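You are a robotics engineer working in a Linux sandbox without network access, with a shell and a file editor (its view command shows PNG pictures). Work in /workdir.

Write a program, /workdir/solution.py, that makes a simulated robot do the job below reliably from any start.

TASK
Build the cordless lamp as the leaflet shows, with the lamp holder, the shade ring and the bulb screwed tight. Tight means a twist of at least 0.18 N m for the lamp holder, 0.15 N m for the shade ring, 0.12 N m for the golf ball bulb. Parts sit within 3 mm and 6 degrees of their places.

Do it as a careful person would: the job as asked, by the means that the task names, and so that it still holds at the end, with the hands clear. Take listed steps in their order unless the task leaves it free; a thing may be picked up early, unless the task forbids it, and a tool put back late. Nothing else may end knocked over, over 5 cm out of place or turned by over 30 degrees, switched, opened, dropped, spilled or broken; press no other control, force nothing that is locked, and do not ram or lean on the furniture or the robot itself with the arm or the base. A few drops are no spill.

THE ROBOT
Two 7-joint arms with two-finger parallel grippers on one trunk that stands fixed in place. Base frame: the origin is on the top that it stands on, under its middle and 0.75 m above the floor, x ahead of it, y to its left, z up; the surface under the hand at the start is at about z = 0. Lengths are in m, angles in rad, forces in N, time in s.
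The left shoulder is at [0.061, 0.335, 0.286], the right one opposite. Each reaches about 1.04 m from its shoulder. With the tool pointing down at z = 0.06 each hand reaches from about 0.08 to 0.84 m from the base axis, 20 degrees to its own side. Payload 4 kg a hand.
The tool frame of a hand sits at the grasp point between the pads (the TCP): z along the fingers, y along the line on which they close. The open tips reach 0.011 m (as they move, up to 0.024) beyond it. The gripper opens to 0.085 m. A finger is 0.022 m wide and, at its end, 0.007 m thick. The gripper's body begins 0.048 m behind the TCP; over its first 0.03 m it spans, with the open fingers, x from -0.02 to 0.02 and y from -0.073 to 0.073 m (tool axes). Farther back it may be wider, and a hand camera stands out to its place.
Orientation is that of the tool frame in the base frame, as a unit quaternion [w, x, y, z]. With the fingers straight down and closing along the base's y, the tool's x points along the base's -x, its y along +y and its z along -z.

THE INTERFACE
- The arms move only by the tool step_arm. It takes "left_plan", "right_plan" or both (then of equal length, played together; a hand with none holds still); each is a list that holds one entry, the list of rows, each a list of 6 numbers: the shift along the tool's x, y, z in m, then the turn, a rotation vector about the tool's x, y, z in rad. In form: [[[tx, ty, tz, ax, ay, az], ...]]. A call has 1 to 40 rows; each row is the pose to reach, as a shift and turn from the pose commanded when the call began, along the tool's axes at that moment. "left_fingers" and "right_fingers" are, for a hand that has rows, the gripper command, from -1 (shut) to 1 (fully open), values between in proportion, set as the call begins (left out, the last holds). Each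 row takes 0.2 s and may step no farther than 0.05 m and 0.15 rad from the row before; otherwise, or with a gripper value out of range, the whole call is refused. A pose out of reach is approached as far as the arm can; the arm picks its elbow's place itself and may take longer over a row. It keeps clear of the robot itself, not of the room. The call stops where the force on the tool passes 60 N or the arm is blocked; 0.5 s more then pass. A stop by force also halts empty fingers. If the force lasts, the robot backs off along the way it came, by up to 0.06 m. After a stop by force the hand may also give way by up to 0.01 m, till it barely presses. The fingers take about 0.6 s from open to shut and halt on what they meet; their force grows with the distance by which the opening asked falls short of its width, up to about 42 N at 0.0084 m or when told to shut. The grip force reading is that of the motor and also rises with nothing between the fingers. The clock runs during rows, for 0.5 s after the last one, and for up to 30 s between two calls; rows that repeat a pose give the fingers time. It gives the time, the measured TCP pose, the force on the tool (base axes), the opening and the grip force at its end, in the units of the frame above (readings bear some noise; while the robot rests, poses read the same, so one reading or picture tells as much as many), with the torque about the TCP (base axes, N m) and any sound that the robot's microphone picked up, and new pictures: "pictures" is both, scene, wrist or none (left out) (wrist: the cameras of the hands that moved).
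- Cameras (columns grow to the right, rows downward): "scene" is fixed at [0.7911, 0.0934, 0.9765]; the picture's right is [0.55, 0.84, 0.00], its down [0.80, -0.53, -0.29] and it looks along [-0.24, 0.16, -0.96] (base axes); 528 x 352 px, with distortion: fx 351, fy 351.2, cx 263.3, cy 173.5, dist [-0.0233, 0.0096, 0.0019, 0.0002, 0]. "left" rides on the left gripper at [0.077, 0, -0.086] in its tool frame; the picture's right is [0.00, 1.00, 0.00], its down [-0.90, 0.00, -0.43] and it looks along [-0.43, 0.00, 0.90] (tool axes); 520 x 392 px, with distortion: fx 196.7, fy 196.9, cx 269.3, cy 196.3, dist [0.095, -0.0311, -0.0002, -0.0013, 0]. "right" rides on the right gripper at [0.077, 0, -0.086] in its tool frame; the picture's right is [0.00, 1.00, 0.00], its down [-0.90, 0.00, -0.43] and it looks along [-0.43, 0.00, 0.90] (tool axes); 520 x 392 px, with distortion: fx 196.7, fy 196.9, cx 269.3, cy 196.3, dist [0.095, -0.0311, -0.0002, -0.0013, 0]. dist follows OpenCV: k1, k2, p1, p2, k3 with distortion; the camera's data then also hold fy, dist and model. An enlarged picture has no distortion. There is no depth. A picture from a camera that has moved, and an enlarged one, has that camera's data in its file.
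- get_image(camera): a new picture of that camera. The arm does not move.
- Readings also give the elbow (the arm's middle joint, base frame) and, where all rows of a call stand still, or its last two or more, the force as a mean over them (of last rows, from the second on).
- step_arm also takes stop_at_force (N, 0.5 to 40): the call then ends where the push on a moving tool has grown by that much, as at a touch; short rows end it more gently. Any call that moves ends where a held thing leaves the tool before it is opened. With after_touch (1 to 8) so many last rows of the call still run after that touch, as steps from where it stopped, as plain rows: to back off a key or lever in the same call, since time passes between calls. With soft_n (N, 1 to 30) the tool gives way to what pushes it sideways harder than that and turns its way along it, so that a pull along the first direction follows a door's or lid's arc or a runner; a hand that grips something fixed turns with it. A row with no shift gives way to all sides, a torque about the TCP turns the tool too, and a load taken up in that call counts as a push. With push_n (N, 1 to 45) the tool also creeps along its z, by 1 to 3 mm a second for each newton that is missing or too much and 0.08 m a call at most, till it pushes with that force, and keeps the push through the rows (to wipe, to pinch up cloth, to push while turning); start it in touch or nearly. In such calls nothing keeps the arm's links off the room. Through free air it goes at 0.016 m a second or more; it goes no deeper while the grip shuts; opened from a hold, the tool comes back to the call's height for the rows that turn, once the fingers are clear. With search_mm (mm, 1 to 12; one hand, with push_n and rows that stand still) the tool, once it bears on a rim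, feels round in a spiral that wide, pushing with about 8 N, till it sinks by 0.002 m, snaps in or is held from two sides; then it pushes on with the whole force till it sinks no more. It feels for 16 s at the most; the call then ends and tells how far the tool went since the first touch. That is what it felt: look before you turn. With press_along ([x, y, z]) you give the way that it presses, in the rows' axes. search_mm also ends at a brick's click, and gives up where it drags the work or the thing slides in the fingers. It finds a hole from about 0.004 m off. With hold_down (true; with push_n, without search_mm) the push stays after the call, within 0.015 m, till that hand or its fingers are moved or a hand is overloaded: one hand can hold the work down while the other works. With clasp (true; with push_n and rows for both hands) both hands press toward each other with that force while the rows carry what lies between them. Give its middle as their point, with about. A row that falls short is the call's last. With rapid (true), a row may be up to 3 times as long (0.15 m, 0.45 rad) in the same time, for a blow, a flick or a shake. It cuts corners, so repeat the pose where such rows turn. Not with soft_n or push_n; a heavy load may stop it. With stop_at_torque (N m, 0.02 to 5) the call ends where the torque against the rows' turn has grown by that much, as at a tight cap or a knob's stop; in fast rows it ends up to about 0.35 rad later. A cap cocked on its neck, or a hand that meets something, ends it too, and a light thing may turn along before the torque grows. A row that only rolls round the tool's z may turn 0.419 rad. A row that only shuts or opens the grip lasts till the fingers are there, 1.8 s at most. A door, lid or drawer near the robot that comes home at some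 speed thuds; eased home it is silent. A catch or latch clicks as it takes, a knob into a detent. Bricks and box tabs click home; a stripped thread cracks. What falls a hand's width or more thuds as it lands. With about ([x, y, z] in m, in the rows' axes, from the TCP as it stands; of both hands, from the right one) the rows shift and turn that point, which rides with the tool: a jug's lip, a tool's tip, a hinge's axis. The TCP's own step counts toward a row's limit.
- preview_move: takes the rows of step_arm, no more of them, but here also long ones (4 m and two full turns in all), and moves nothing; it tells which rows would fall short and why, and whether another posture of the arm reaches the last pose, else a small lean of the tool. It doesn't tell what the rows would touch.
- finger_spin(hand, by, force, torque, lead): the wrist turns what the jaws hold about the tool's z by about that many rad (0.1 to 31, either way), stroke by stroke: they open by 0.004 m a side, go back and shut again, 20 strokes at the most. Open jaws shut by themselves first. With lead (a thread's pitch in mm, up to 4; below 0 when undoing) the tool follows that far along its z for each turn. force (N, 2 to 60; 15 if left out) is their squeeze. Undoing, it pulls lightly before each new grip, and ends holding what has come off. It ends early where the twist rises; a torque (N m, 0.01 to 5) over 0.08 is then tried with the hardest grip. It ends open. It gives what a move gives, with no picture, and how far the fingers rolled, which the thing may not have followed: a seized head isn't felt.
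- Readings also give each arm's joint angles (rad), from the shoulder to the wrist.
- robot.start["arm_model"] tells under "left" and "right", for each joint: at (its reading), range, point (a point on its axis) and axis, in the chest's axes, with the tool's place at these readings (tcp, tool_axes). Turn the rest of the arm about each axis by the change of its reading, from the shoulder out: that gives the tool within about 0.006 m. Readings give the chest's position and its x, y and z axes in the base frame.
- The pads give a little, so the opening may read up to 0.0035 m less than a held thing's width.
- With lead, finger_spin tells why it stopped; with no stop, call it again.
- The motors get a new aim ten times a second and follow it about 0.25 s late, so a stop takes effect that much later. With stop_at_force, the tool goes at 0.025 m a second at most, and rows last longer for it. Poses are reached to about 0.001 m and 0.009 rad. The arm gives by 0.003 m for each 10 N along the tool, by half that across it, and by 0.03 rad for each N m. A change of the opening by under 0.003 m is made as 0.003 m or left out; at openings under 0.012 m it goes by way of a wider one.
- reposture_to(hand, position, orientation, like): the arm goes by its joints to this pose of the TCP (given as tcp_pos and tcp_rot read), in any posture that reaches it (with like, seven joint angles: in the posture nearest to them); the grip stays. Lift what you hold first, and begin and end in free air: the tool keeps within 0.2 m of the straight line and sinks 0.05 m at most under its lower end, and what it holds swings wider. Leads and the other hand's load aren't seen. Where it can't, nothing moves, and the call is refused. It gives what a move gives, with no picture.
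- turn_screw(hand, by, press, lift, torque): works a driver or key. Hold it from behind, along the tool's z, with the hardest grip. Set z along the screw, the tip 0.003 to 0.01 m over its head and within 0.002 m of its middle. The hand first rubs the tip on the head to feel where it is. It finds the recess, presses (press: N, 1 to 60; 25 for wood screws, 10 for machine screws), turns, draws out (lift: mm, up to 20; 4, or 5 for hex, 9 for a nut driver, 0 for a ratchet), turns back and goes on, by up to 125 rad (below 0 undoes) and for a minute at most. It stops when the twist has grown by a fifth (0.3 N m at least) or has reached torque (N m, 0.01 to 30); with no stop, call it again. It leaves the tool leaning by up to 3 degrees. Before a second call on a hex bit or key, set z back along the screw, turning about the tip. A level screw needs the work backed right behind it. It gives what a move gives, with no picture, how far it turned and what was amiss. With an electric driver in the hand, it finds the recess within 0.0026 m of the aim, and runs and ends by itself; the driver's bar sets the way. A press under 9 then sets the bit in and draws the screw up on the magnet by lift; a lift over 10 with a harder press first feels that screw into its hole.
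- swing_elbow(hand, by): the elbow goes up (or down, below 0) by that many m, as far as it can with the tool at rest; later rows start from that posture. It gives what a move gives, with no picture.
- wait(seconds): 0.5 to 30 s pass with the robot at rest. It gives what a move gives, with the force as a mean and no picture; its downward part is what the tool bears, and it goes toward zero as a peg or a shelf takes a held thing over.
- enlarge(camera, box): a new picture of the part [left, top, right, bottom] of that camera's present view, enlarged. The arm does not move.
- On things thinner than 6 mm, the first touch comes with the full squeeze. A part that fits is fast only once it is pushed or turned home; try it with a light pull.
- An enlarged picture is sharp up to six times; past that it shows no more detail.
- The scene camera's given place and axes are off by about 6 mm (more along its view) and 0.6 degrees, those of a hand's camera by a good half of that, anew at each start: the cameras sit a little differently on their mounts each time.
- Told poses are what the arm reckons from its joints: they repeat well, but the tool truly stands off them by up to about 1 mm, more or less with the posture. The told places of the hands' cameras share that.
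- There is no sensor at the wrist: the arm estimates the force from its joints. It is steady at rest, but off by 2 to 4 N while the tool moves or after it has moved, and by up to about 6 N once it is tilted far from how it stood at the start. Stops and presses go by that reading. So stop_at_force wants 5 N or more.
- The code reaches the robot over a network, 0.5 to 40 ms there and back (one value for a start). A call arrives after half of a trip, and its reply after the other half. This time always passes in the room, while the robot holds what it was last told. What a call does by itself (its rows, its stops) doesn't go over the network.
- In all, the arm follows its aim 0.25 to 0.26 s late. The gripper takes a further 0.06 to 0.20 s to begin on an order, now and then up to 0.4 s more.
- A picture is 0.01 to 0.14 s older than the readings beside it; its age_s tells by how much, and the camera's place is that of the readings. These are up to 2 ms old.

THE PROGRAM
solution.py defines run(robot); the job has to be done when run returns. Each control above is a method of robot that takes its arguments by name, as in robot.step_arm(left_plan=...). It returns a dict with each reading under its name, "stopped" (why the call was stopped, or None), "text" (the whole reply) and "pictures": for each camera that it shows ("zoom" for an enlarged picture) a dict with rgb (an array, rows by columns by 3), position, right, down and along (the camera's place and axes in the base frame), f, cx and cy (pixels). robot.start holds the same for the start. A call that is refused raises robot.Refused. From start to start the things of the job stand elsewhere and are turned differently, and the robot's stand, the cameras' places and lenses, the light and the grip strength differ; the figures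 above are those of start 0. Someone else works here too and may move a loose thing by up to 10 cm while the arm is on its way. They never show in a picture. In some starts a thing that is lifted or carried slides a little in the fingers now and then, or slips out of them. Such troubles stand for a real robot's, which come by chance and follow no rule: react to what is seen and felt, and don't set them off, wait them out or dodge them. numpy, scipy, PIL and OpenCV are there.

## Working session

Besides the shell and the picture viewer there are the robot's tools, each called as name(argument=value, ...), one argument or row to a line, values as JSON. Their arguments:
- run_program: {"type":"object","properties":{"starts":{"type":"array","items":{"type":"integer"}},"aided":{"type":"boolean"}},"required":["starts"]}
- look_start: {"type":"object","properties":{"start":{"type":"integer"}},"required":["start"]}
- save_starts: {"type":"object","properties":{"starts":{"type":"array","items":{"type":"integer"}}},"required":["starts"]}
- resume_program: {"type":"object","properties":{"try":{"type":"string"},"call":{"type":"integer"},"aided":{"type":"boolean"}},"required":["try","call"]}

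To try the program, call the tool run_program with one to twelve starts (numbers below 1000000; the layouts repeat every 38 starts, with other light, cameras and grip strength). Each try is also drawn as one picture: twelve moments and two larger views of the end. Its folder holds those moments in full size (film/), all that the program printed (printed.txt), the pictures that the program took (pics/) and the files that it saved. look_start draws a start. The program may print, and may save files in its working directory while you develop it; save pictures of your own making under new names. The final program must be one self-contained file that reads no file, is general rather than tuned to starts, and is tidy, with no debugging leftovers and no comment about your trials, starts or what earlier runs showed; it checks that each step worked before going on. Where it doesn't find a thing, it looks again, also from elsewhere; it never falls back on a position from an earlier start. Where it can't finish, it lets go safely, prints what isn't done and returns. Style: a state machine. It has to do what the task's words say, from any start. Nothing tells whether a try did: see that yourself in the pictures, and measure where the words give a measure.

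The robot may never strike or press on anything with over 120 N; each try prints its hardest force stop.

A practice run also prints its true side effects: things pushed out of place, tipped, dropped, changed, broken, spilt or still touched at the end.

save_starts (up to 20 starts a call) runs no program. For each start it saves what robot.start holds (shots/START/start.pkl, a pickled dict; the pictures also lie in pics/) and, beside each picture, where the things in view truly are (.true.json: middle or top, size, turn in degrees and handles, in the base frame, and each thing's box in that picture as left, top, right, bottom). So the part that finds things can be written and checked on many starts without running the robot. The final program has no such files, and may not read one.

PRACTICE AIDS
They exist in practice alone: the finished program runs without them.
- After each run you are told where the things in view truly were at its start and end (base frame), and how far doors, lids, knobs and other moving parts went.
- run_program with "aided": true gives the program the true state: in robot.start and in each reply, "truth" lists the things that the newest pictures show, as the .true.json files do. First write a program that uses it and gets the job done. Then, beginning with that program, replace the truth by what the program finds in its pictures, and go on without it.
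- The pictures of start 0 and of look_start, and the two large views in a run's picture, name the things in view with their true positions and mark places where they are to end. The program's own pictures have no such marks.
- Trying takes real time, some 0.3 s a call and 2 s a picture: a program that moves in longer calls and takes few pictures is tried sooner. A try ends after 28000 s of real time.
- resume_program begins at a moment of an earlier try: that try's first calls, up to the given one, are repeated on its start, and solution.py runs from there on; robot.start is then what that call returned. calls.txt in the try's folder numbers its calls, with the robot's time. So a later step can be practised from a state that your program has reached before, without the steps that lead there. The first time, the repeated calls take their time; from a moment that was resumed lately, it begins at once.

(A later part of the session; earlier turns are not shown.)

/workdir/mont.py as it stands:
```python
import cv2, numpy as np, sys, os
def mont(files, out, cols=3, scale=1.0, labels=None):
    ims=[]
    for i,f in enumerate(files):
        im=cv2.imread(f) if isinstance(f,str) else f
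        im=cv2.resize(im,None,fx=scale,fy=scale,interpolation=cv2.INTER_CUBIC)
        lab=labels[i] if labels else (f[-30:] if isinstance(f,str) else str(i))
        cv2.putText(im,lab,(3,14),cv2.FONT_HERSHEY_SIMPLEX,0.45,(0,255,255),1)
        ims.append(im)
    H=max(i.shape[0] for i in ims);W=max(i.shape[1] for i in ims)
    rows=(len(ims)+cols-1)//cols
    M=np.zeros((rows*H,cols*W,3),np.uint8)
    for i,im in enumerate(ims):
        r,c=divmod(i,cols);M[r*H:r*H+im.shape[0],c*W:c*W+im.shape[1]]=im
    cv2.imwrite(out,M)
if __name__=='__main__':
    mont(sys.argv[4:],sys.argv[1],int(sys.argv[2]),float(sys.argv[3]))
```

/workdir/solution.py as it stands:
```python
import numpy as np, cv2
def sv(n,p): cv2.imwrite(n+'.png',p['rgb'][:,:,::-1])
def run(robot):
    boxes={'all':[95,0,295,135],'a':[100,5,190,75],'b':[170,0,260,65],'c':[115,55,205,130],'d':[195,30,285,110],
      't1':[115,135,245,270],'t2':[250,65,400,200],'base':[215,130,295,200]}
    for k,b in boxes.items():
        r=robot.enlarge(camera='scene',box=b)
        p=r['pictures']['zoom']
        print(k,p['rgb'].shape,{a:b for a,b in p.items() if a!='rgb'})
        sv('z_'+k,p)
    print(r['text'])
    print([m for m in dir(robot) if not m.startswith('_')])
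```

View /workdir/v/a.png

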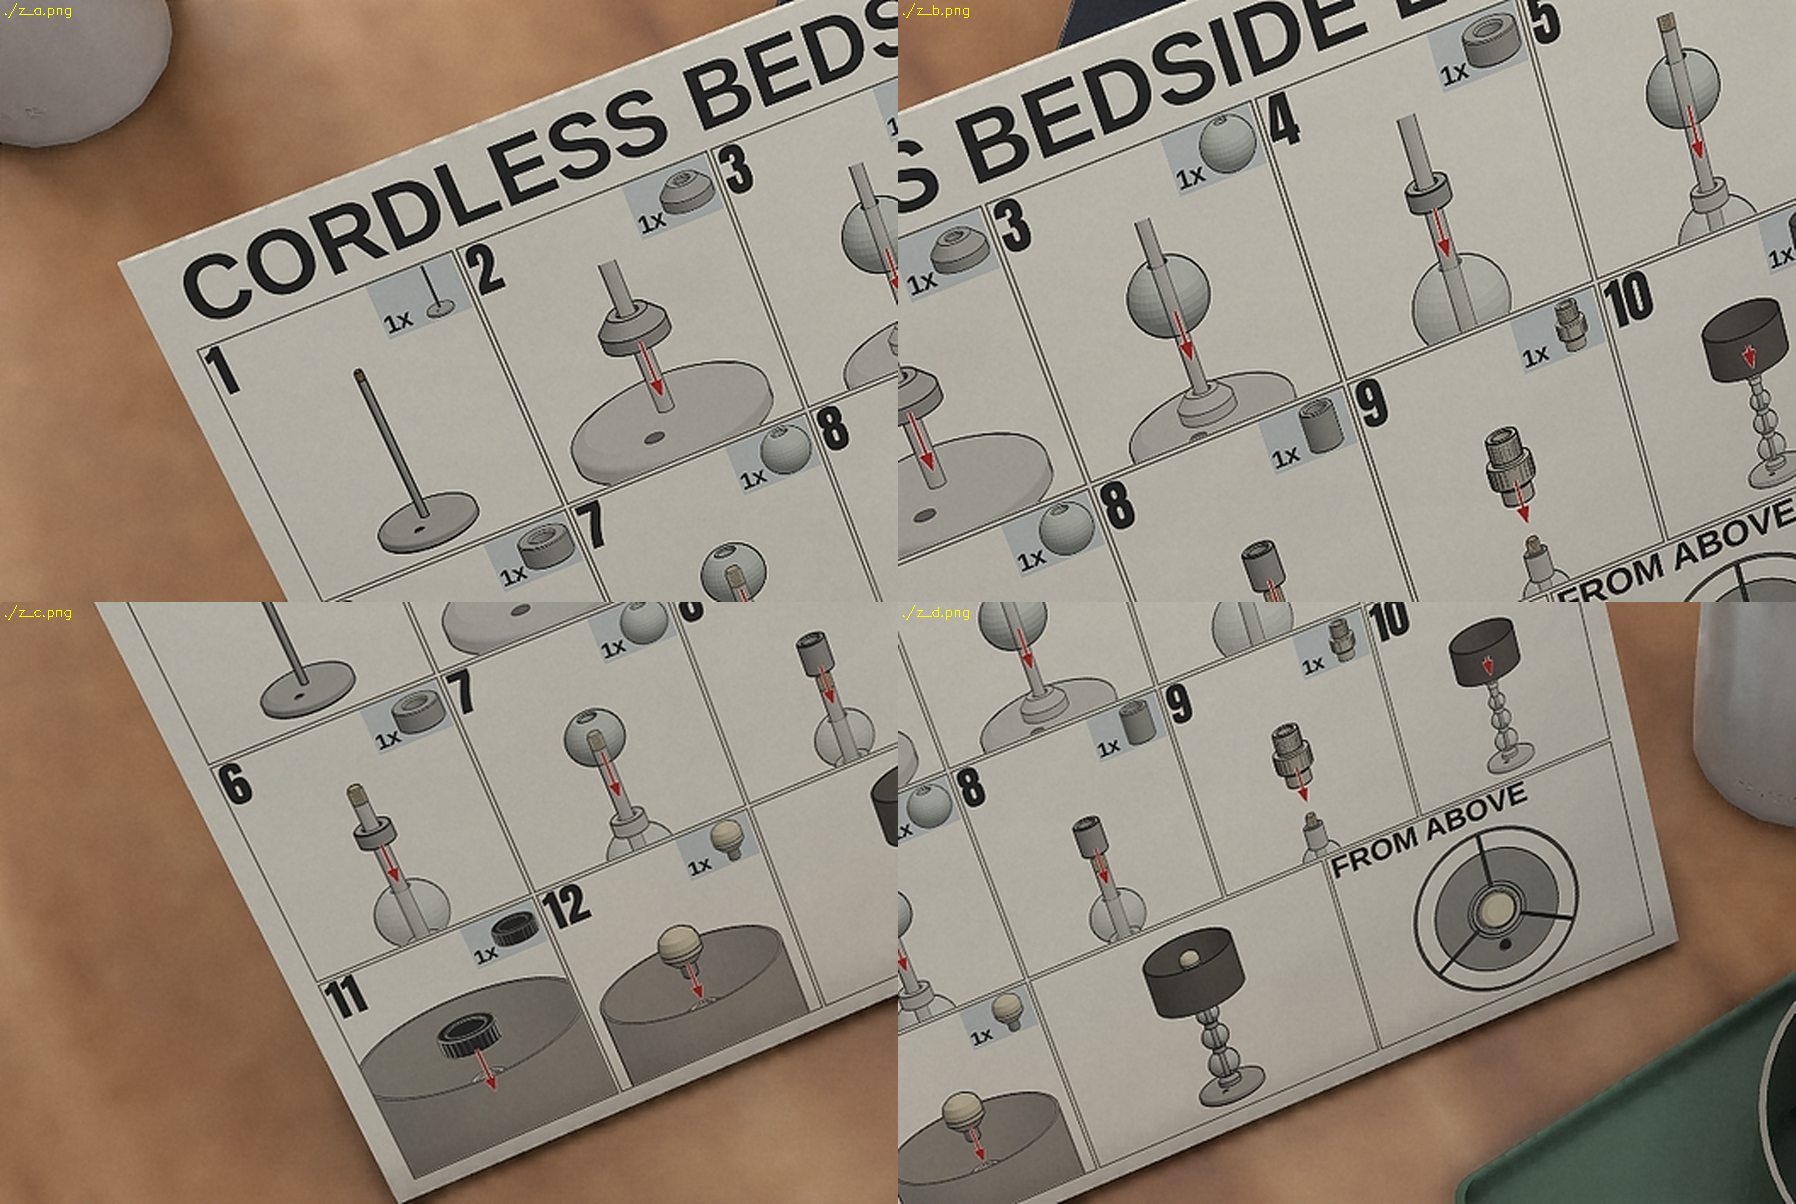

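View /workdir/v/b.png

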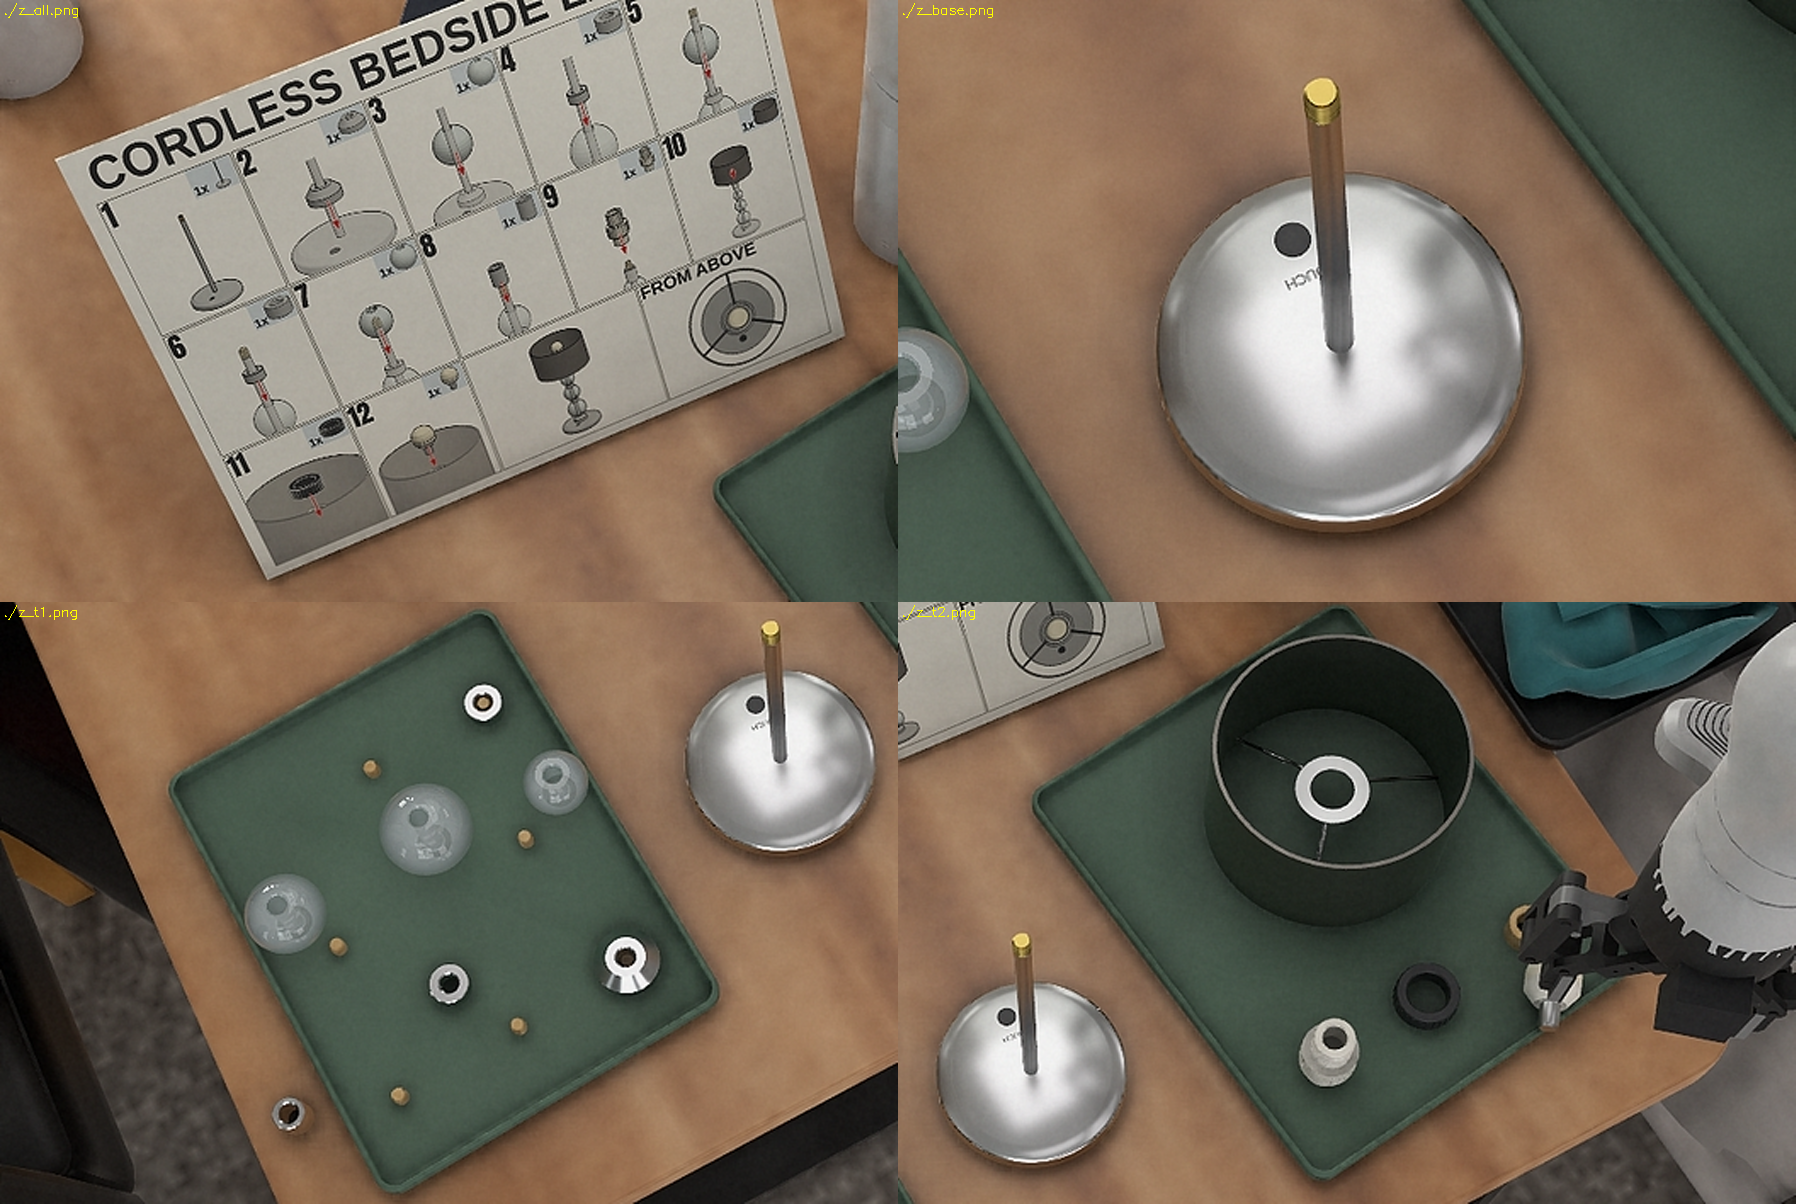

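View /workdir/runs/004_start30/film.png

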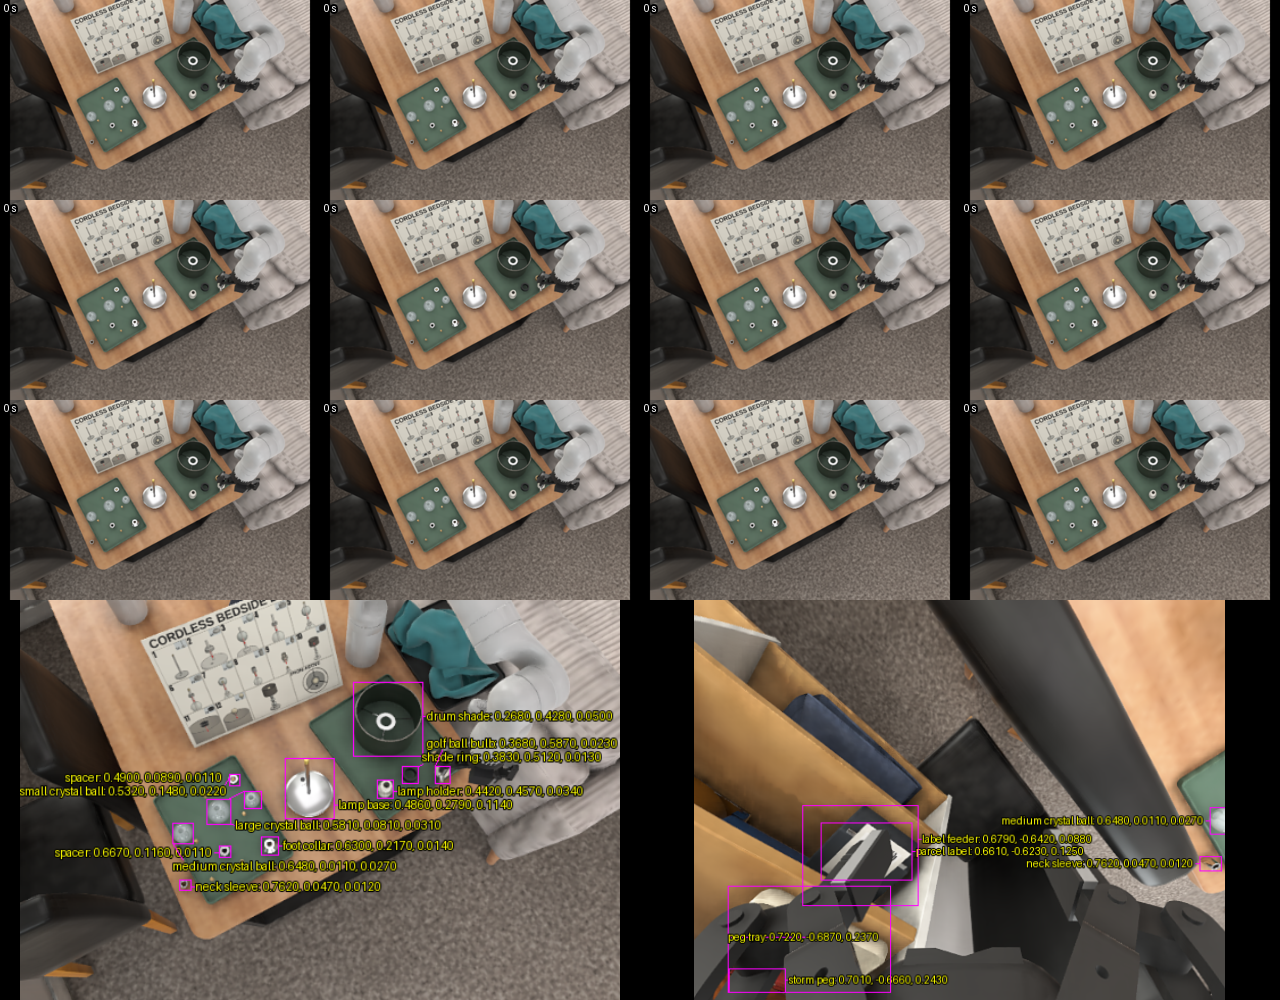

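```bash
cd /workdir
cat > xlib.py <<'E'
import numpy as np, cv2, math, pickle, time
from scipy.spatial.transform import Rotation as Rot
def q2R(q): return Rot.from_quat([q[1],q[2],q[3],q[0]]).as_matrix()
def R2q(R):
    q=Rot.from_matrix(R).as_quat(); return [float(q[3]),float(q[0]),float(q[1]),float(q[2])]
def Rz(a): return Rot.from_rotvec([0,0,a]).as_matrix()
def Ry(a): return Rot.from_rotvec([0,a,0]).as_matrix()
DOWN=np.diag([-1.,1,-1])
def tool(yaw,tilt=0):
    # yaw: heading; camera is on the -heading side; tilt>0: fingers point toward -heading (camera on top)
    return Rz(yaw)@Ry(tilt)@DOWN
class X:
    def __init__(s,robot):
        s.r=robot; s.last=dict(robot.start); s.truth={}; s.upd(robot.start); s.n=0
    def upd(s,r):
        s.last.update(r)
        tr=r.get('truth')
        if tr:
            if isinstance(tr,dict): tr=tr.get('things',tr)
            s.raw=tr
        return r
    def find(s,name):
        return [t for t in s.raw if t['name']==name]
    def pose(s,h): return np.array(s.last[h+'_tcp_pos']),q2R(s.last[h+'_tcp_rot'])
    def go(s,h,p,R=None,step=0.04,ang=0.12,hold=0,fingers=None,**kw):
        p0,R0=s.pose(h)
        if R is None: R=R0
        d=R0.T@(np.array(p)-p0); w=Rot.from_matrix(R0.T@R).as_rotvec()
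        n=max(1,int(np.ceil(max(np.linalg.norm(d)/step,np.linalg.norm(w)/ang))))
        n=min(n,40-hold)
        rows=[list(map(float,np.r_[d,w]*(i+1)/n)) for i in range(n)]
        rows+=[rows[-1]]*hold
        a={h+'_plan':[rows]}
        if fingers is not None: a[h+'_fingers']=fingers
        kw.setdefault('pictures','none')
        r=s.upd(s.r.step_arm(**a,**kw))
        p1,R1=s.pose(h)
        print('go',h,np.round(p,4),'err',np.round((p1-p)*1000,1),'rot',np.round(Rot.from_matrix(R1@R.T).as_rotvec(degrees=True),2),'F',r[h+'_contact_force'],'w',r[h+'_grip_width'],r['stopped'],'t',r['time_s'],s.extra(r))
        return r
    def extra(s,r):
        std=('time_s','left_','right_','chest')
        return [l for l in r['text'].split('\n') if not l.startswith(std)]
    def grip(s,h,w,n=4):
        r=s.upd(s.r.step_arm(**{h+'_plan':[[[0]*6]*n],h+'_fingers':float(np.clip(w/0.085*2-1,-1,1))},pictures='none'))
        print('grip',h,w,r[h+'_grip_width'],r[h+'_grasp_force'],r[h+'_contact_force'],s.extra(r)); return r
    def img(s,cam):
        r=s.upd(s.r.get_image(camera=cam)); return r['pictures'][cam]
    def zoom(s,cam,box):
        r=s.upd(s.r.enlarge(camera=cam,box=[int(round(b)) for b in box])); return r['pictures']['zoom']
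    def campose(s,h):
        p,R=s.pose(h)
        return p+R@np.array([0.077,0,-0.086]),R@np.array([[0,1,0],[-.903,0,-.43],[-.43,0,.903]]).T
    def zoom_at(s,h,P,half,name=None):
        if h=='scene':
            c=s.r.start['pictures']['scene']; o=c['position'];C=np.array([c['right'],c['down'],c['along']]).T;f,cx,cy=c['f'],c['cx'],c['cy'];a=2/3
        else:
            o,C=s.campose(h);c=s.r.start['pictures'][h];f,cx,cy=c['f'],c['cx'],c['cy'];a=.75
        v=C.T@(np.array(P)-o);u=f*v[:2]/v[2]+[cx,cy];r=f*half/v[2]
        z=s.zoom(h,[u[0]-r/a,u[1]-r,u[0]+r/a,u[1]+r])
        if name: cv2.imwrite(name+'.png',z['rgb'][:,:,::-1]); pickle.dump(z,open(name+'.pkl','wb'))
        return z
E
cat > e1.py <<'E'
def run(robot):
    x=X(robot)
    print(type(robot.start['truth']), str(robot.start['truth'])[:300])
    T={}
    for t in x.raw: T.setdefault(t['name'],np.array(t['centre']))
    h='left'
    x.go(h,[0.45,0.55,0.36],tool(0))
    def look(name,P,yaw,tilt,dist,half):
        R=tool(yaw,tilt); C=R@np.array([-.43,0,.903])
        o=np.array(P)-C*dist; p=o-R@np.array([0.077,0,-0.086])
        x.go(h,p,R,hold=2)
        print(x.last[h+'_joint angles'])
        x.zoom_at(h,P,half,name)
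    look('holder',T['lamp holder'],0,0,0.25,0.04)
    look('ring',T['shade ring'],0,0,0.25,0.04)
    look('bulb',T['golf ball bulb'],0,0,0.25,0.04)
    x.go(h,[0.35,0.5,0.3],tool(0))
    look('shade',T['drum shade'],0,0.43,0.3,0.1)
    x.go(h,[0.45,0.4,0.36],tool(0))
    tip=T['lamp base']+[0,0,0.114]
    look('tip',tip,0,0,0.2,0.02)
    x.zoom_at('scene',x.pose(h)[0]+[0,0,0.08],0.12,'grip1')
    x.go(h,[0.65,0.25,0.36],tool(0))
    look('collar',T['foot collar'],0,0,0.22,0.03)
    look('spacer',T['spacer'],0,0,0.22,0.02)
    look('large',T['large crystal ball'],0,0,0.22,0.04)
    look('small',T['small crystal ball'],0,0,0.22,0.03)
    look('sleeve',T['neck sleeve'],0,-0.3,0.22,0.02)
    x.go(h,[0.6,0.0,0.3],tool(0))
    x.go('right',[0.5,-0.4,0.42],tool(0))
    x.go('right',[0.55,-0.3,0.36],tool(-np.pi/2,1.1))
    x.zoom_at('right',x.pose(h)[0]+[0,0,0.08],0.13,'grip2')
    x.go(h,[0.6,0.0,0.3],tool(np.pi/2))
    x.zoom_at('right',x.pose(h)[0]+[0,0,0.08],0.13,'grip3')
    x.grip(h,0.04)
    x.zoom_at('right',x.pose(h)[0]+[0,0,0.08],0.13,'grip4')
E
cat xlib.py e1.py > solution.py
```

```text
(no output)
```

run_program(
  starts=[30],
  aided=true,
)

```text
start 30: the program crashed; ended at 29 s after 29 calls; force stops 0; side effects: none; picture: runs/005_start30/film.png
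truly, at the start (base frame, m): lamp base middle [0.486, 0.279, 0.114], turned -53.0 degrees; foot collar middle [0.63, 0.217, 0.014], turned 134.0 degrees; large crystal ball middle [0.581, 0.081, 0.031], turned 143.0 degrees; spacer middle [0.667, 0.116, 0.011], turned -22.0 degrees; medium crystal ball middle [0.648, 0.011, 0.027], turned -18.0 degrees; spacer middle [0.49, 0.089, 0.011], turned 134.0 degrees; small crystal ball middle [0.532, 0.148, 0.022], turned -57.0 degrees; neck sleeve middle [0.762, 0.047, 0.012], turned 17.0 degrees; drum shade middle [0.268, 0.428, 0.05], turned 30.0 degrees; lamp holder middle [0.442, 0.457, 0.034], turned 137.0 degrees; shade ring middle [0.383, 0.512, 0.013], turned 137.0 degrees; golf ball bulb middle [0.368, 0.587, 0.023], turned -89.0 degrees; parcel label middle [0.661, -0.623, 0.125], turned -136.0 degrees; storm peg middle [0.701, -0.666, 0.243], turned -130.0 degrees; peg tray middle [0.722, -0.687, 0.237], turned -136.0 degrees; label feeder middle [0.679, -0.642, 0.088], turned -136.0 degrees
truly, at the end (base frame, m): lamp base middle [0.486, 0.279, 0.114], turned -53.0 degrees; foot collar middle [0.63, 0.217, 0.014], turned 134.0 degrees; large crystal ball middle [0.581, 0.081, 0.031], turned 143.0 degrees; spacer middle [0.667, 0.116, 0.011], turned -22.0 degrees; medium crystal ball middle [0.648, 0.011, 0.027], turned -18.0 degrees; spacer middle [0.49, 0.089, 0.011], turned 134.0 degrees; small crystal ball middle [0.532, 0.148, 0.022], turned -57.0 degrees; neck sleeve middle [0.762, 0.047, 0.012], turned 17.0 degrees; drum shade middle [0.268, 0.428, 0.05], turned 30.0 degrees; lamp holder middle [0.442, 0.457, 0.034], turned 137.0 degrees; shade ring middle [0.383, 0.512, 0.013], turned 137.0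 degrees; golf ball bulb middle [0.368, 0.587, 0.023], turned -89.0 degrees; lamp stem tray middle [0.61, 0.093, 0.008], turned 134.0 degrees; storm peg middle [0.66, -0.623, 0.243], turned -145.0 degrees; storm peg middle [0.701, -0.666, 0.243], turned -130.0 degrees; parcel label middle [0.661, -0.623, 0.125], turned -136.0 degrees
3]
go left [0.5634 0.081  0.1437] err [-0.4  0.3  0.2] rot [-0.23 -0.11  0.11] F [0.5, 1.7, -0.5] w 0.0852 None t 20.4 ["left joints allow a turn about the tool's z of: [6.283, 0.0]"]
[0.949, 0.904, 1.012, 1.344, -0.768, 1.3, -3.061]
go left [0.5144 0.148  0.1347] err [-0.1  0.3  0.6] rot [0.34 0.11 0.11] F [-0.8, -0.3, 0.1] w 0.0852 None t 21.9 ["left joints allow a turn about the tool's z of: [6.283, -0.349]"]
[0.981, 0.796, 1.04, 1.635, -0.735, 1.152, -2.897]
go left [0.7119 0.047  0.1144] err [-0.2 -1.6 -0. ] rot [-0.19  0.05 -0.26] F [-0.3, 0.2, 1.8] w 0.0852 None t 24.1 ["left joints allow a turn about the tool's z of: [6.283, 0.0]"]
[0.906, 1.173, 1.225, 1.066, -1.082, 1.187, -3.065]
go left [0.6 0.  0.3] err [  72.6   29.6 -122.6] rot [  0.   -11.36  -0.57] F [-0.9, 0.2, -0.6] w 0.0852 None t 25.7 ['left hand out of reach, approached as far as the arm can: row 3 (row 3: joint 7 at its end (1 is at the shoulder); short by 0.035 m and 0.052 rad)', "left joints allow a turn about the tool's z of: [6.109, 0.0]"]
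go right [ 0.5  -0.4   0.42] err [0.1 0.3 0.4] rot [ 0.   -0.11  0.  ] F [1.2, -1.8, -0.7] w 0.0852 None t 27.1 ["right joints allow a turn about the tool's z of: [0.349, -6.283]"]
go right [ 0.55 -0.3   0.36] err [-37.4 -74.2  43.1] rot [-36.5  -36.6   59.02] F [0.0, -3.1, 0.1] w 0.0852 None t 28.7 ['right hand out of reach, approached as far as the arm can: row 5 (row 5: joint 6, 7 at its end (1 is at the shoulder); short by 0.006 m and 0.105 rad)', "right joints allow a turn about the tool's z of: [0.0, -6.283]"]
Traceback (most recent call last):
  File "solution.py", line 93, in run
    x.zoom_at('right',x.pose(h)[0]+[0,0,0.08],0.13,'grip2')
    ~~~~~~~~~^^^^^^^^^^^^^^^^^^^^^^^^^^^^^^^^^^^^^^^^^^^^^^
  File "solution.py", line 59, in zoom_at
    z=s.zoom(h,[u[0]-r/a,u[1]-r,u[0]+r/a,u[1]+r])
  File "solution.py", line 49, in zoom
    r=s.upd(s.r.enlarge(camera=cam,box=[int(round(b)) for b in box])); return r['pictures']['zoom']
            ~~~~~~~~~~~^^^^^^^^^^^^^^^^^^^^^^^^^^^^^^^^^^^^^^^^^^^^^
Refused: 616 is not a number from 0 to 520
```

```bash
cd /workdir; cd runs/005_start30; head -c 3500 printed.txt; python3 ../../mont.py ../../v/a.png 4 0.9 holder.png ring.png bulb.png shade.png tip.png grip1.png collar.png spacer.png large.png small.png sleeve.png
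```

```text
<class 'list'> [{'name': 'lamp base', 'centre': [0.486, 0.279, 0.114], 'size': [0.12, 0.12, 0.228], 'yaw': -53.0, 'tilt': 0, 'foot_top_z': [0.0, 0.228]}, {'name': 'foot collar', 'centre': [0.63, 0.217, 0.014], 'size': [0.04, 0.04, 0.018], 'yaw': 134.0, 'tilt': 0, 'foot_top_z': [0.005, 0.023]}, {'name': 'large crys
go left [0.45 0.55 0.36] err [ 0.2 -0.4  0.1] rot [ 0.11 -0.11  0.11] F [0.3, 0.8, 0.3] w 0.0852 None t 1.3 ["left joints allow a turn about the tool's z of: [5.934, -0.698]"]
go left [0.4115 0.457  0.1738] err [-0.8 -0.1 -0.1] rot [0.   0.   0.11] F [0.6, -1.7, -0.8] w 0.0852 None t 3.4 ["left joints allow a turn about the tool's z of: [6.283, -1.571]"]
[-0.08, 0.325, 0.346, 1.96, -0.141, 0.881, -2.642]
go left [0.3525 0.512  0.1528] err [0.7 0.5 0.5] rot [-0.11  0.   -0.34] F [1.2, 0.5, 0.3] w 0.0852 None t 5.0 ["left joints allow a turn about the tool's z of: [6.283, -1.92]"]
[-0.258, 0.309, 0.38, 2.075, -0.164, 0.785, -2.395]
go left [0.3375 0.587  0.1628] err [-0.8  0.  -0.4] rot [-0.11  0.    0.11] F [1.8, -1.2, 0.3] w 0.0852 None t 6.4 ["left joints allow a turn about the tool's z of: [6.283, -1.92]"]
[-0.457, 0.358, 0.384, 1.962, -0.176, 0.855, -2.206]
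go left [0.35 0.5  0.3 ] err [ 0.3 -0.8 -0.4] rot [0.11 0.11 0.  ] F [-0.6, 1.1, -1.8] w 0.0852 None t 8.2 ["left joints allow a turn about the tool's z of: [5.585, -0.524]"]
go left [0.2978 0.428  0.2397] err [-0.   0.7 -0. ] rot [ 0.05 -0.15  0.22] F [0.4, 0.3, 0.8] w 0.0852 None t 9.9 ["left joints allow a turn about the tool's z of: [6.283, -0.349]"]
[-0.045, 0.276, 0.281, 1.873, 0.059, 1.41, -2.836]
go left [0.45 0.4  0.36] err [ 0.5 -1.7 -0.3] rot [ 0.11  0.34 -0.34] F [-1.6, 0.7, -1.4] w 0.0852 None t 11.5 ["left joints allow a turn about the tool's z of: [6.283, -0.175]"]
go left [0.477  0.279  0.3226] err [0.4 0.8 0.6] rot [-0.46 -0.11  0.  ] F [-0.6, -1.3, -0.9] w 0.0852 None t 13.3 ["left joints allow a turn about the tool's z of: [6.283, 0.0]"]
[0.616, 0.297, 0.691, 1.511, -0.197, 1.4, -3.056]
go left [0.65 0.25 0.36] err [ 0.  -0.7  0. ] rot [0.23 0.11 0.  ] F [-0.7, 1.7, 0.5] w 0.0852 None t 15.1 ["left joints allow a turn about the tool's z of: [6.283, 0.0]"]
go left [0.6124 0.217  0.1267] err [0.4 1.  0.2] rot [ 0.34 -0.11  0.11] F [-0.5, 0.2, 1.6] w 0.0852 None t 17.2 ["left joints allow a turn about the tool's z of: [6.283, -0.349]"]
[0.606, 0.862, 0.796, 1.344, -0.62, 1.189, -2.902]
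go left [0.6494 0.116  0.1237] err [ 0.7  0.1 -0.4] rot [-0.23 -0.11  0.11] F [0.5, -0.5, 1.3] w 0.0852 None t 18.8 ["left joints allow a turn about the tool's z of: [6.283, 0.0]"]
[0.71, 1.038, 0.941, 1.042, -0.792, 1.386, -3.063]
go left [0.5634 0.081  0.1437] err [-0.4  0.3  0.2] rot [-0.23 -0.11  0.11] F [0.5, 1.7, -0.5] w 0.0852 None t 20.4 ["left joints allow a turn about the tool's z of: [6.283, 0.0]"]
[0.949, 0.904, 1.012, 1.344, -0.768, 1.3, -3.061]
go left [0.5144 0.148  0.1347] err [-0.1  0.3  0.6] rot [0.34 0.11 0.11] F [-0.8, -0.3, 0.1] w 0.0852 None t 21.9 ["left joints allow a turn about the tool's z of: [6.283, -0.349]"]
[0.981, 0.796, 1.04, 1.635, -0.735, 1.152, -2.897]
go left [0.7119 0.047  0.1144] err [-0.2 -1.6 -0. ] rot [-0.19  0.05 -0.26] F [-0.3, 0.2, 1.8] w 0.0852 None t 24.1 ["left joints allow a turn about the tool's z of: [6.283, 0.0]"]
[0.906, 1.173, 1.225, 1.066, -1.082, 1.187, -3.065]
go left [0.6 0.  0.3] err [  72.6   29.6 -122.6] rot [  0.   -11.36  -0.57] F [-0.9, 0.2, -0.6] w 0.0852 None t 25.7 ['left hand out of reach, approached as far 
```

View /workdir/v/a.png

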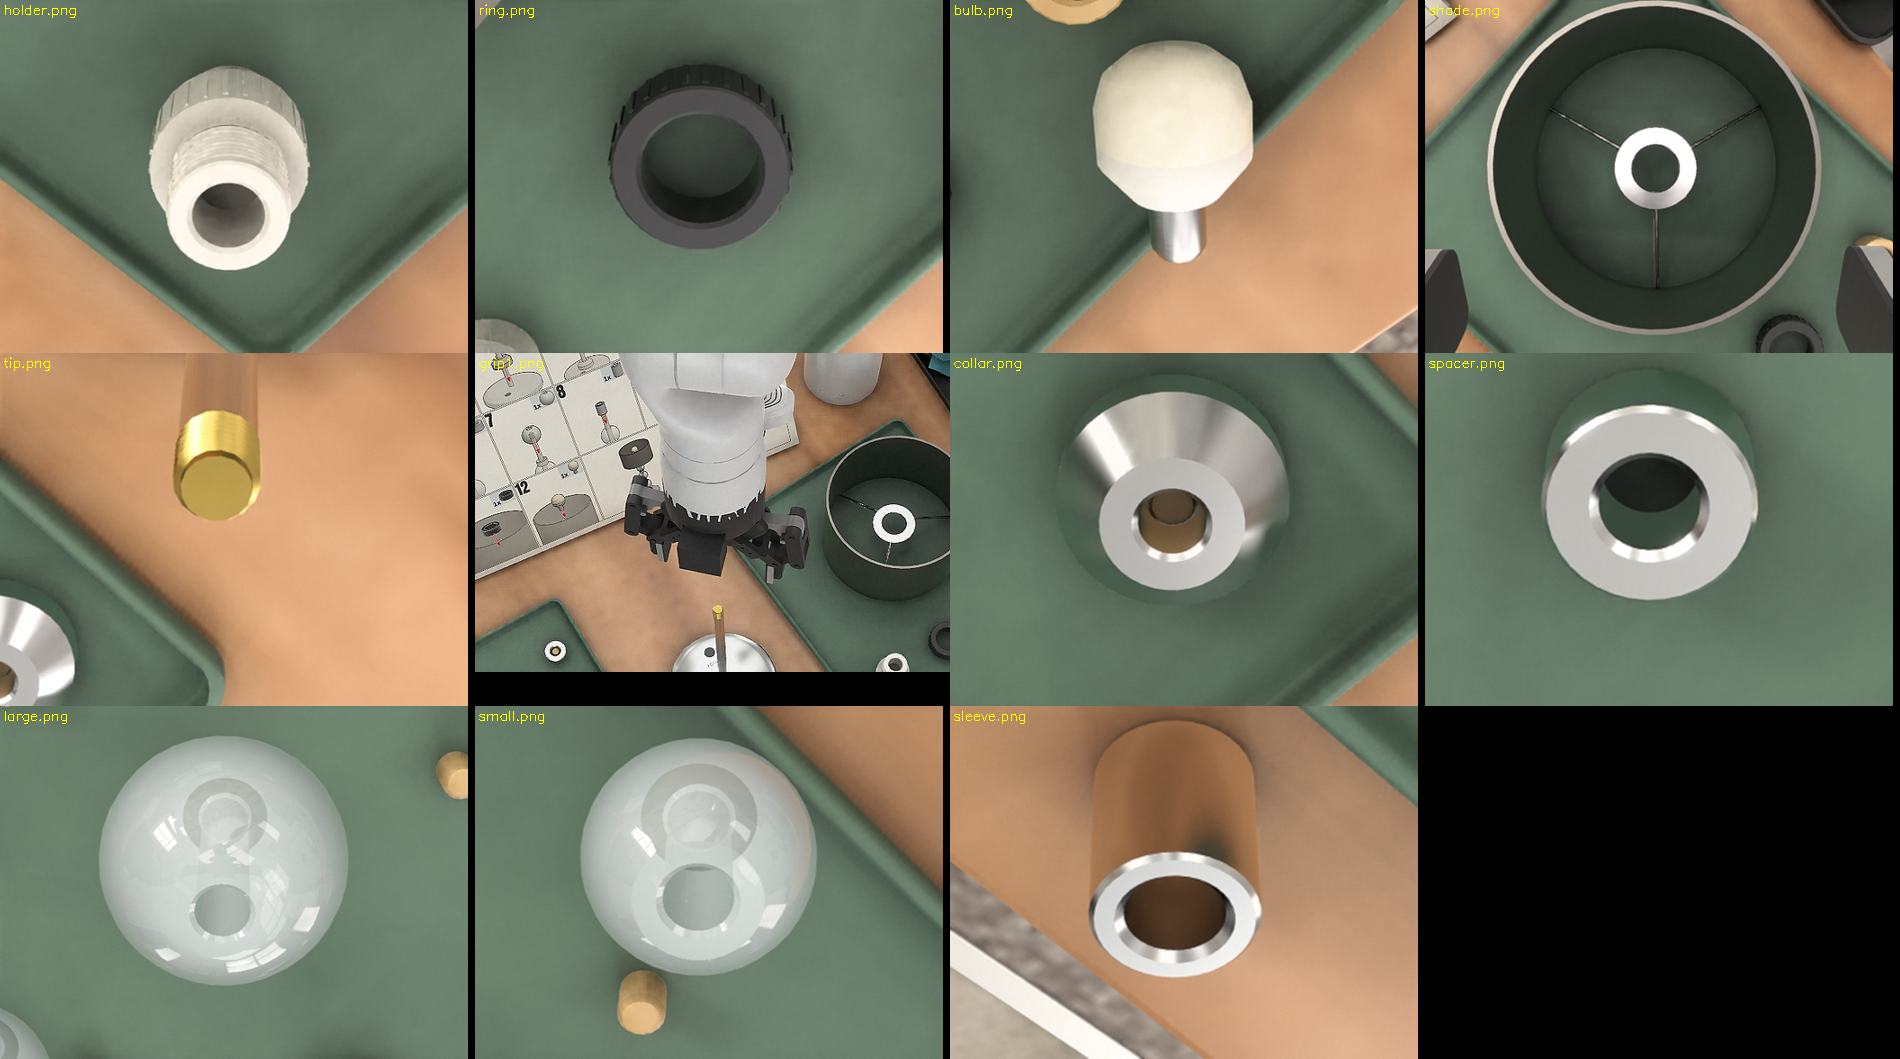

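```bash
cd /workdir; cat >> xlib.py <<'E'
class Kin:
    def __init__(s,start,h):
        m=start['arm_model'][h]; C=np.array(start['chest axes']).T; c=np.array(start['chest position'])
        s.q0=np.array(m['at']); s.lim=np.array(m['range'])
        s.pt=np.array(m['point'])@C.T+c; s.ax=np.array(m['axis'])@C.T; s.ax/=np.linalg.norm(s.ax,axis=1)[:,None]
        s.p=C@np.array(m['tcp'])+c; s.R=C@np.array(m['tool_axes']).T
    def fk(s,q):
        R=np.eye(3);t=np.zeros(3);P=[];A=[]
        for i in range(7):
            P.append(R@s.pt[i]+t);A.append(R@s.ax[i])
            Ri=cv2.Rodrigues(s.ax[i]*(q[i]-s.q0[i]))[0]
            t=t+R@(s.pt[i]-Ri@s.pt[i]);R=R@Ri
        return R@s.p+t,R@s.R,np.array(P),np.array(A)
    def ik(s,p,R,q,it=60):
        q=np.array(q,float)
        for k in range(it):
            pp,RR,P,A=s.fk(q)
            e=np.r_[p-pp,0.3*cv2.Rodrigues(R@RR.T)[0].ravel()]
            if np.linalg.norm(e)<1e-4: return q
            J=np.vstack([np.cross(A,pp-P).T,0.3*A.T])
            dq=J.T@np.linalg.solve(J@J.T+1e-4*np.eye(6),e)
            q+=dq*min(1,0.4/np.abs(dq).max())
        return None
E
cat > k1.py <<'E'
from xlib import *
d=pickle.load(open('shots/30/start.pkl','rb'))
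np.set_printoptions(precision=3,suppress=True,linewidth=150)
for h in ['left','right']:
    K=Kin(d,h)
    p,R,P,A=K.fk(np.zeros(7)); print(h,p,R,P,A,sep='\n')
K=Kin(d,'left')
print(K.fk(np.array([0.906, 1.173, 1.225, 1.066, -1.082, 1.187, -3.065]))[:2])
E
python3 k1.py
```

```text
left
[0.06  0.328 1.33 ]
[[-1.  0.  0.]
 [-0. -1. -0.]
 [ 0. -0.  1.]]
[[0.06  0.33  0.158]
 [0.06  0.335 0.286]
 [0.06  0.342 0.496]
 [0.06  0.335 0.707]
 [0.06  0.329 0.915]
 [0.06  0.329 1.021]
 [0.06  0.328 1.188]]
[[ 0.  0. -1.]
 [-0.  1.  0.]
 [ 0. -0.  1.]
 [-0.  1.  0.]
 [ 0. -0.  1.]
 [-0.  1.  0.]
 [ 0. -0.  1.]]
right
[ 0.06  -0.329  1.331]
[[-1.  0.  0.]
 [-0. -1. -0.]
 [ 0. -0.  1.]]
[[ 0.06  -0.33   0.158]
 [ 0.06  -0.335  0.286]
 [ 0.06  -0.342  0.496]
 [ 0.06  -0.335  0.707]
 [ 0.06  -0.329  0.915]
 [ 0.06  -0.329  1.021]
 [ 0.06  -0.329  1.189]]
[[ 0.  0.  1.]
 [-0.  1.  0.]
 [-0. -0. -1.]
 [-0.  1.  0.]
 [-0.  0. -1.]
 [-0.  1.  0.]
 [-0.  0. -1.]]
(array([0.712, 0.045, 0.115]), array([[-0.956,  0.004,  0.294],
       [ 0.003,  1.   , -0.004],
       [-0.294, -0.003, -0.956]]))
```

```bash
cd /workdir; cat >> xlib.py <<'E'
def posture(x,h,p,R):
    K=Kin(x.r.start,h); sg=-1 if h=='left' else 1
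    d=np.array(p)-K.pt[1]; a=math.atan2(d[1],d[0]); best=None
    for q7 in (0,1.5,-1.5):
        q=K.ik(np.array(p),R,[sg*a,0.5,0,1.5,0,1.1,q7])
        if q is None: continue
        q=(q+np.pi)%(2*np.pi)-np.pi
        m=min((q-K.lim[:,0]).min(),(K.lim[:,1]-q).min())
        if best is None or m>best[0]: best=(m,q)
    print('posture',best)
    r=x.upd(x.r.reposture_to(hand=h,position=[float(v) for v in p],orientation=R2q(R),like=[float(v) for v in best[1]]))
    print('repost',r[h+'_tcp_pos'],r[h+'_joint angles'],r['time_s'],x.extra(r))
def tell(x,names=None):
    x.img('scene')
    for t in x.raw:
        if names is None or t['name'] in names: print('   ',t['name'],t['centre'],t['yaw'],t['tilt'],t['foot_top_z'])
E
cat > e2.py <<'E'
def run(robot):
    x=X(robot); h='left'
    things=list(x.raw)
    def take(n):
        t=[t for t in things if t['name']==n][0]; things.remove(t); return t
    base=np.array(take('lamp base')['centre'])
    x.go('right',[0.45,-0.15,0.4])
    posture(x,h,[0.5,0.4,0.36],tool(np.pi))
    for n,zg in [('foot collar',0.0185),('large crystal ball',0.031),('spacer',0.0215),('medium crystal ball',0.027),('spacer',0.0215),('small crystal ball',0.024),('neck sleeve',0.02)]:
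        t=take(n); c=np.array(t['centre']); w=t['size'][0]
        yaw=np.pi+math.atan2(c[1]-.335,c[0]-.06)
        R=tool(yaw,0)
        x.go(h,[c[0],c[1],0.3],R)
        x.go(h,[c[0],c[1],0.1],R,fingers=min(1,(w+0.02)/0.085*2-1))
        x.go(h,[c[0],c[1],zg+0.006],R,step=0.02,hold=1)
        x.go(h,[c[0],c[1],zg+0.006],R,hold=1)
        x.grip(h,w-0.009)
        x.go(h,[c[0],c[1],0.3],R)
        off=zg+0.006-t['foot_top_z'][0]
        R=tool(np.pi-0.3)
        x.go(h,[base[0],base[1],0.3],R)
        x.go(h,[base[0],base[1],0.228+off+0.005],R,hold=1)
        x.go(h,[base[0],base[1],0.228+off+0.005],R,hold=1)
        x.zoom_at(h,x.pose(h)[0]+[0,0,-0.01],0.035,'hand_'+n.split()[0])
        x.go(h,[base[0],base[1],0.228+off-0.022],R,step=0.005,stop_at_force=8)
        x.grip(h,min(0.085,w+0.02))
        x.go(h,[base[0],base[1],0.33],R)
        tell(x,[n,'lamp base'])
    x.zoom_at('scene',base,0.15,'stack')
E
cat xlib.py e2.py > solution.py
```

```text
(no output)
```

run_program(
  starts=[20],
  aided=true,
)

```text
start 20: the program ran to its end; ended at 155 s after 101 calls; force stops 0; side effects: twin large was dropped, not set down; twin medium was dropped, not set down; twin foot was dropped, not set down; picture: runs/006_start20/film.png
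truly, at the start (base frame, m): lamp base middle [0.418, 0.299, 0.114], turned 43.0 degrees; foot collar middle [0.606, 0.271, 0.014], turned 140.0 degrees; large crystal ball middle [0.556, 0.034, 0.031], turned 178.0 degrees; spacer middle [0.716, 0.145, 0.011], turned -34.0 degrees; medium crystal ball middle [0.624, 0.149, 0.027], turned -89.0 degrees; spacer middle [0.481, 0.128, 0.011], turned 140.0 degrees; small crystal ball middle [0.57, 0.199, 0.022], turned -153.0 degrees; neck sleeve middle [0.763, 0.134, 0.012], turned 75.0 degrees; drum shade middle [0.212, 0.463, 0.05], turned -30.0 degrees; lamp holder middle [0.379, 0.498, 0.034], turned 141.0 degrees; shade ring middle [0.317, 0.548, 0.013], turned 141.0 degrees; golf ball bulb middle [0.254, 0.598, 0.032], turned 141.0 degrees; cordless lamp leaflet middle [0.239, 0.065, 0.133], turned 141.0 degrees; lamp shade tray middle [0.254, 0.47, 0.012], turned 141.0 degrees; lamp stem tray middle [0.6, 0.146, 0.008], turned 140.0 degrees
truly, at the end (base frame, m): lamp base middle [0.418, 0.299, 0.114], turned 43.0 degrees; foot collar middle [0.418, 0.299, 0.029], turned 135.0 degrees; large crystal ball middle [0.419, 0.298, 0.064], turned -167.0 degrees; spacer middle [0.711, 0.151, 0.011], turned -33.0 degrees; medium crystal ball middle [0.419, 0.298, 0.112], turned -92.0 degrees; spacer middle [0.419, 0.298, 0.139], turned 155.0 degrees; small crystal ball middle [0.419, 0.3, 0.162], turned 106.0 degrees; neck sleeve middle [0.419, 0.299, 0.191], turned 56.0 degrees; drum shade middle [0.212, 0.463, 0.05], turned -30.0 degrees; lamp holder middle [0.379, 0.498, 0.034], turned 141.0 degrees; shade ring middle [0.317, 0.548, 0.013], turned 141.0 degrees; golf ball bulb middle [0.254, 0.598, 0.032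], turned 141.0 degrees; cordless lamp leaflet middle [0.239, 0.065, 0.133], turned 141.0 degrees; lamp stem tray middle [0.597, 0.149, 0.008], turned 139.0 degrees; lamp shade tray middle [0.254, 0.47, 0.012], turned 141.0 degrees
ll [0.419, 0.299, 0.162] 106.0 0 [0.145, 0.179]
go left [0.763 0.134 0.3  ] err [-67.5  30.2   3.1] rot [ 0.05  0.34 -0.6 ] F [0.7, 2.2, 0.7] w 0.06 None t 133.9 ['left hand out of reach, approached as far as the arm can: row 9 (row 9: joint 4, 6 at its end (1 is at the shoulder); short by 0.036 m and 0.0 rad)', "left joints allow a turn about the tool's z of: [2.967, -2.967]"]
go left [0.763 0.134 0.1  ] err [-2.6  0.9 -0.3] rot [ 0.15 -0.6  -0.03] F [0.2, 1.5, 0.8] w 0.0389 None t 136.8 ["left joints allow a turn about the tool's z of: [0.0, 0.0]"]
go left [0.763 0.134 0.026] err [ 1.8 -0.9  0.4] rot [0.26 0.2  0.09] F [0.6, 2.4, 1.3] w 0.0389 None t 139.1 ["left joints allow a turn about the tool's z of: [2.967, -2.967]"]
go left [0.763 0.134 0.026] err [-0.2 -0.2  0.6] rot [-0.42  0.29  0.09] F [-0.1, 1.7, 0.1] w 0.0389 None t 140.1 ["left joints allow a turn about the tool's z of: [2.967, -3.142]"]
grip left 0.01 0.0188 31.4 [-0.1, 1.6, 0.2] ["left joints allow a turn about the tool's z of: [2.967, -3.142]"]
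go left [0.763 0.134 0.3  ] err [  -2.2    0.3 -205.6] rot [-0.16 -0.32  0.09] F [0.7, 1.6, -1.5] w 0.0188 None t 144.5 ['left hand out of reach, approached as far as the arm can: row 2 (row 2: joint 4 at its end (1 is at the shoulder); short by 0.01 m and 0.0 rad)', "left joints allow a turn about the tool's z of: [2.967, -2.967]"]
go left [0.418 0.299 0.3  ] err [ 0.   1.7 -0.2] rot [-0.13 -0.1  -0.19] F [1.4, 1.8, -0.3] w 0.0188 None t 148.2 ["left joints allow a turn about the tool's z of: [2.793, -4.538]"]
go left [0.418 0.299 0.259] err [-0.6  0.5 -0.5] rot [-0.08  0.24  0.17] F [0.7, 1.9, -0.6] w 0.0188 None t 149.3 ["left joints allow a turn about the tool's z of: [2.793, -4.538]"]
go left [0.418 0.299 0.259] err [ 1.2 -0.7  0. ] rot [-0.08  0.24  0.17] F [-0.8, 3.0, -0.2] w 0.0188 None t 150.3 ["left joints allow a turn about the tool's z of: [2.793, -4.538]"]
go left [0.418 0.299 0.232] err [-0.3  0.7 -0.3] rot [-0.02 -0.11  0.05] F [2.0, 1.7, 0.4] w 0.0188 None t 152.0 ["left joints allow a turn about the tool's z of: [2.793, -4.538]"]
grip left 0.039 0.0389 0.1 [1.0, 2.0, 0.8] ["left joints allow a turn about the tool's z of: [2.793, -4.538]"]
go left [0.418 0.299 0.33 ] err [-0.4 -0.7 -0.1] rot [ 0.08 -0.24 -0.06] F [0.4, 1.3, 0.2] w 0.0389 None t 154.9 ["left joints allow a turn about the tool's z of: [2.793, -4.363]"]
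    lamp base [0.418, 0.299, 0.114] 43.0 0 [0.0, 0.228]
    neck sleeve [0.419, 0.299, 0.191] 56.0 0 [0.179, 0.203]
```

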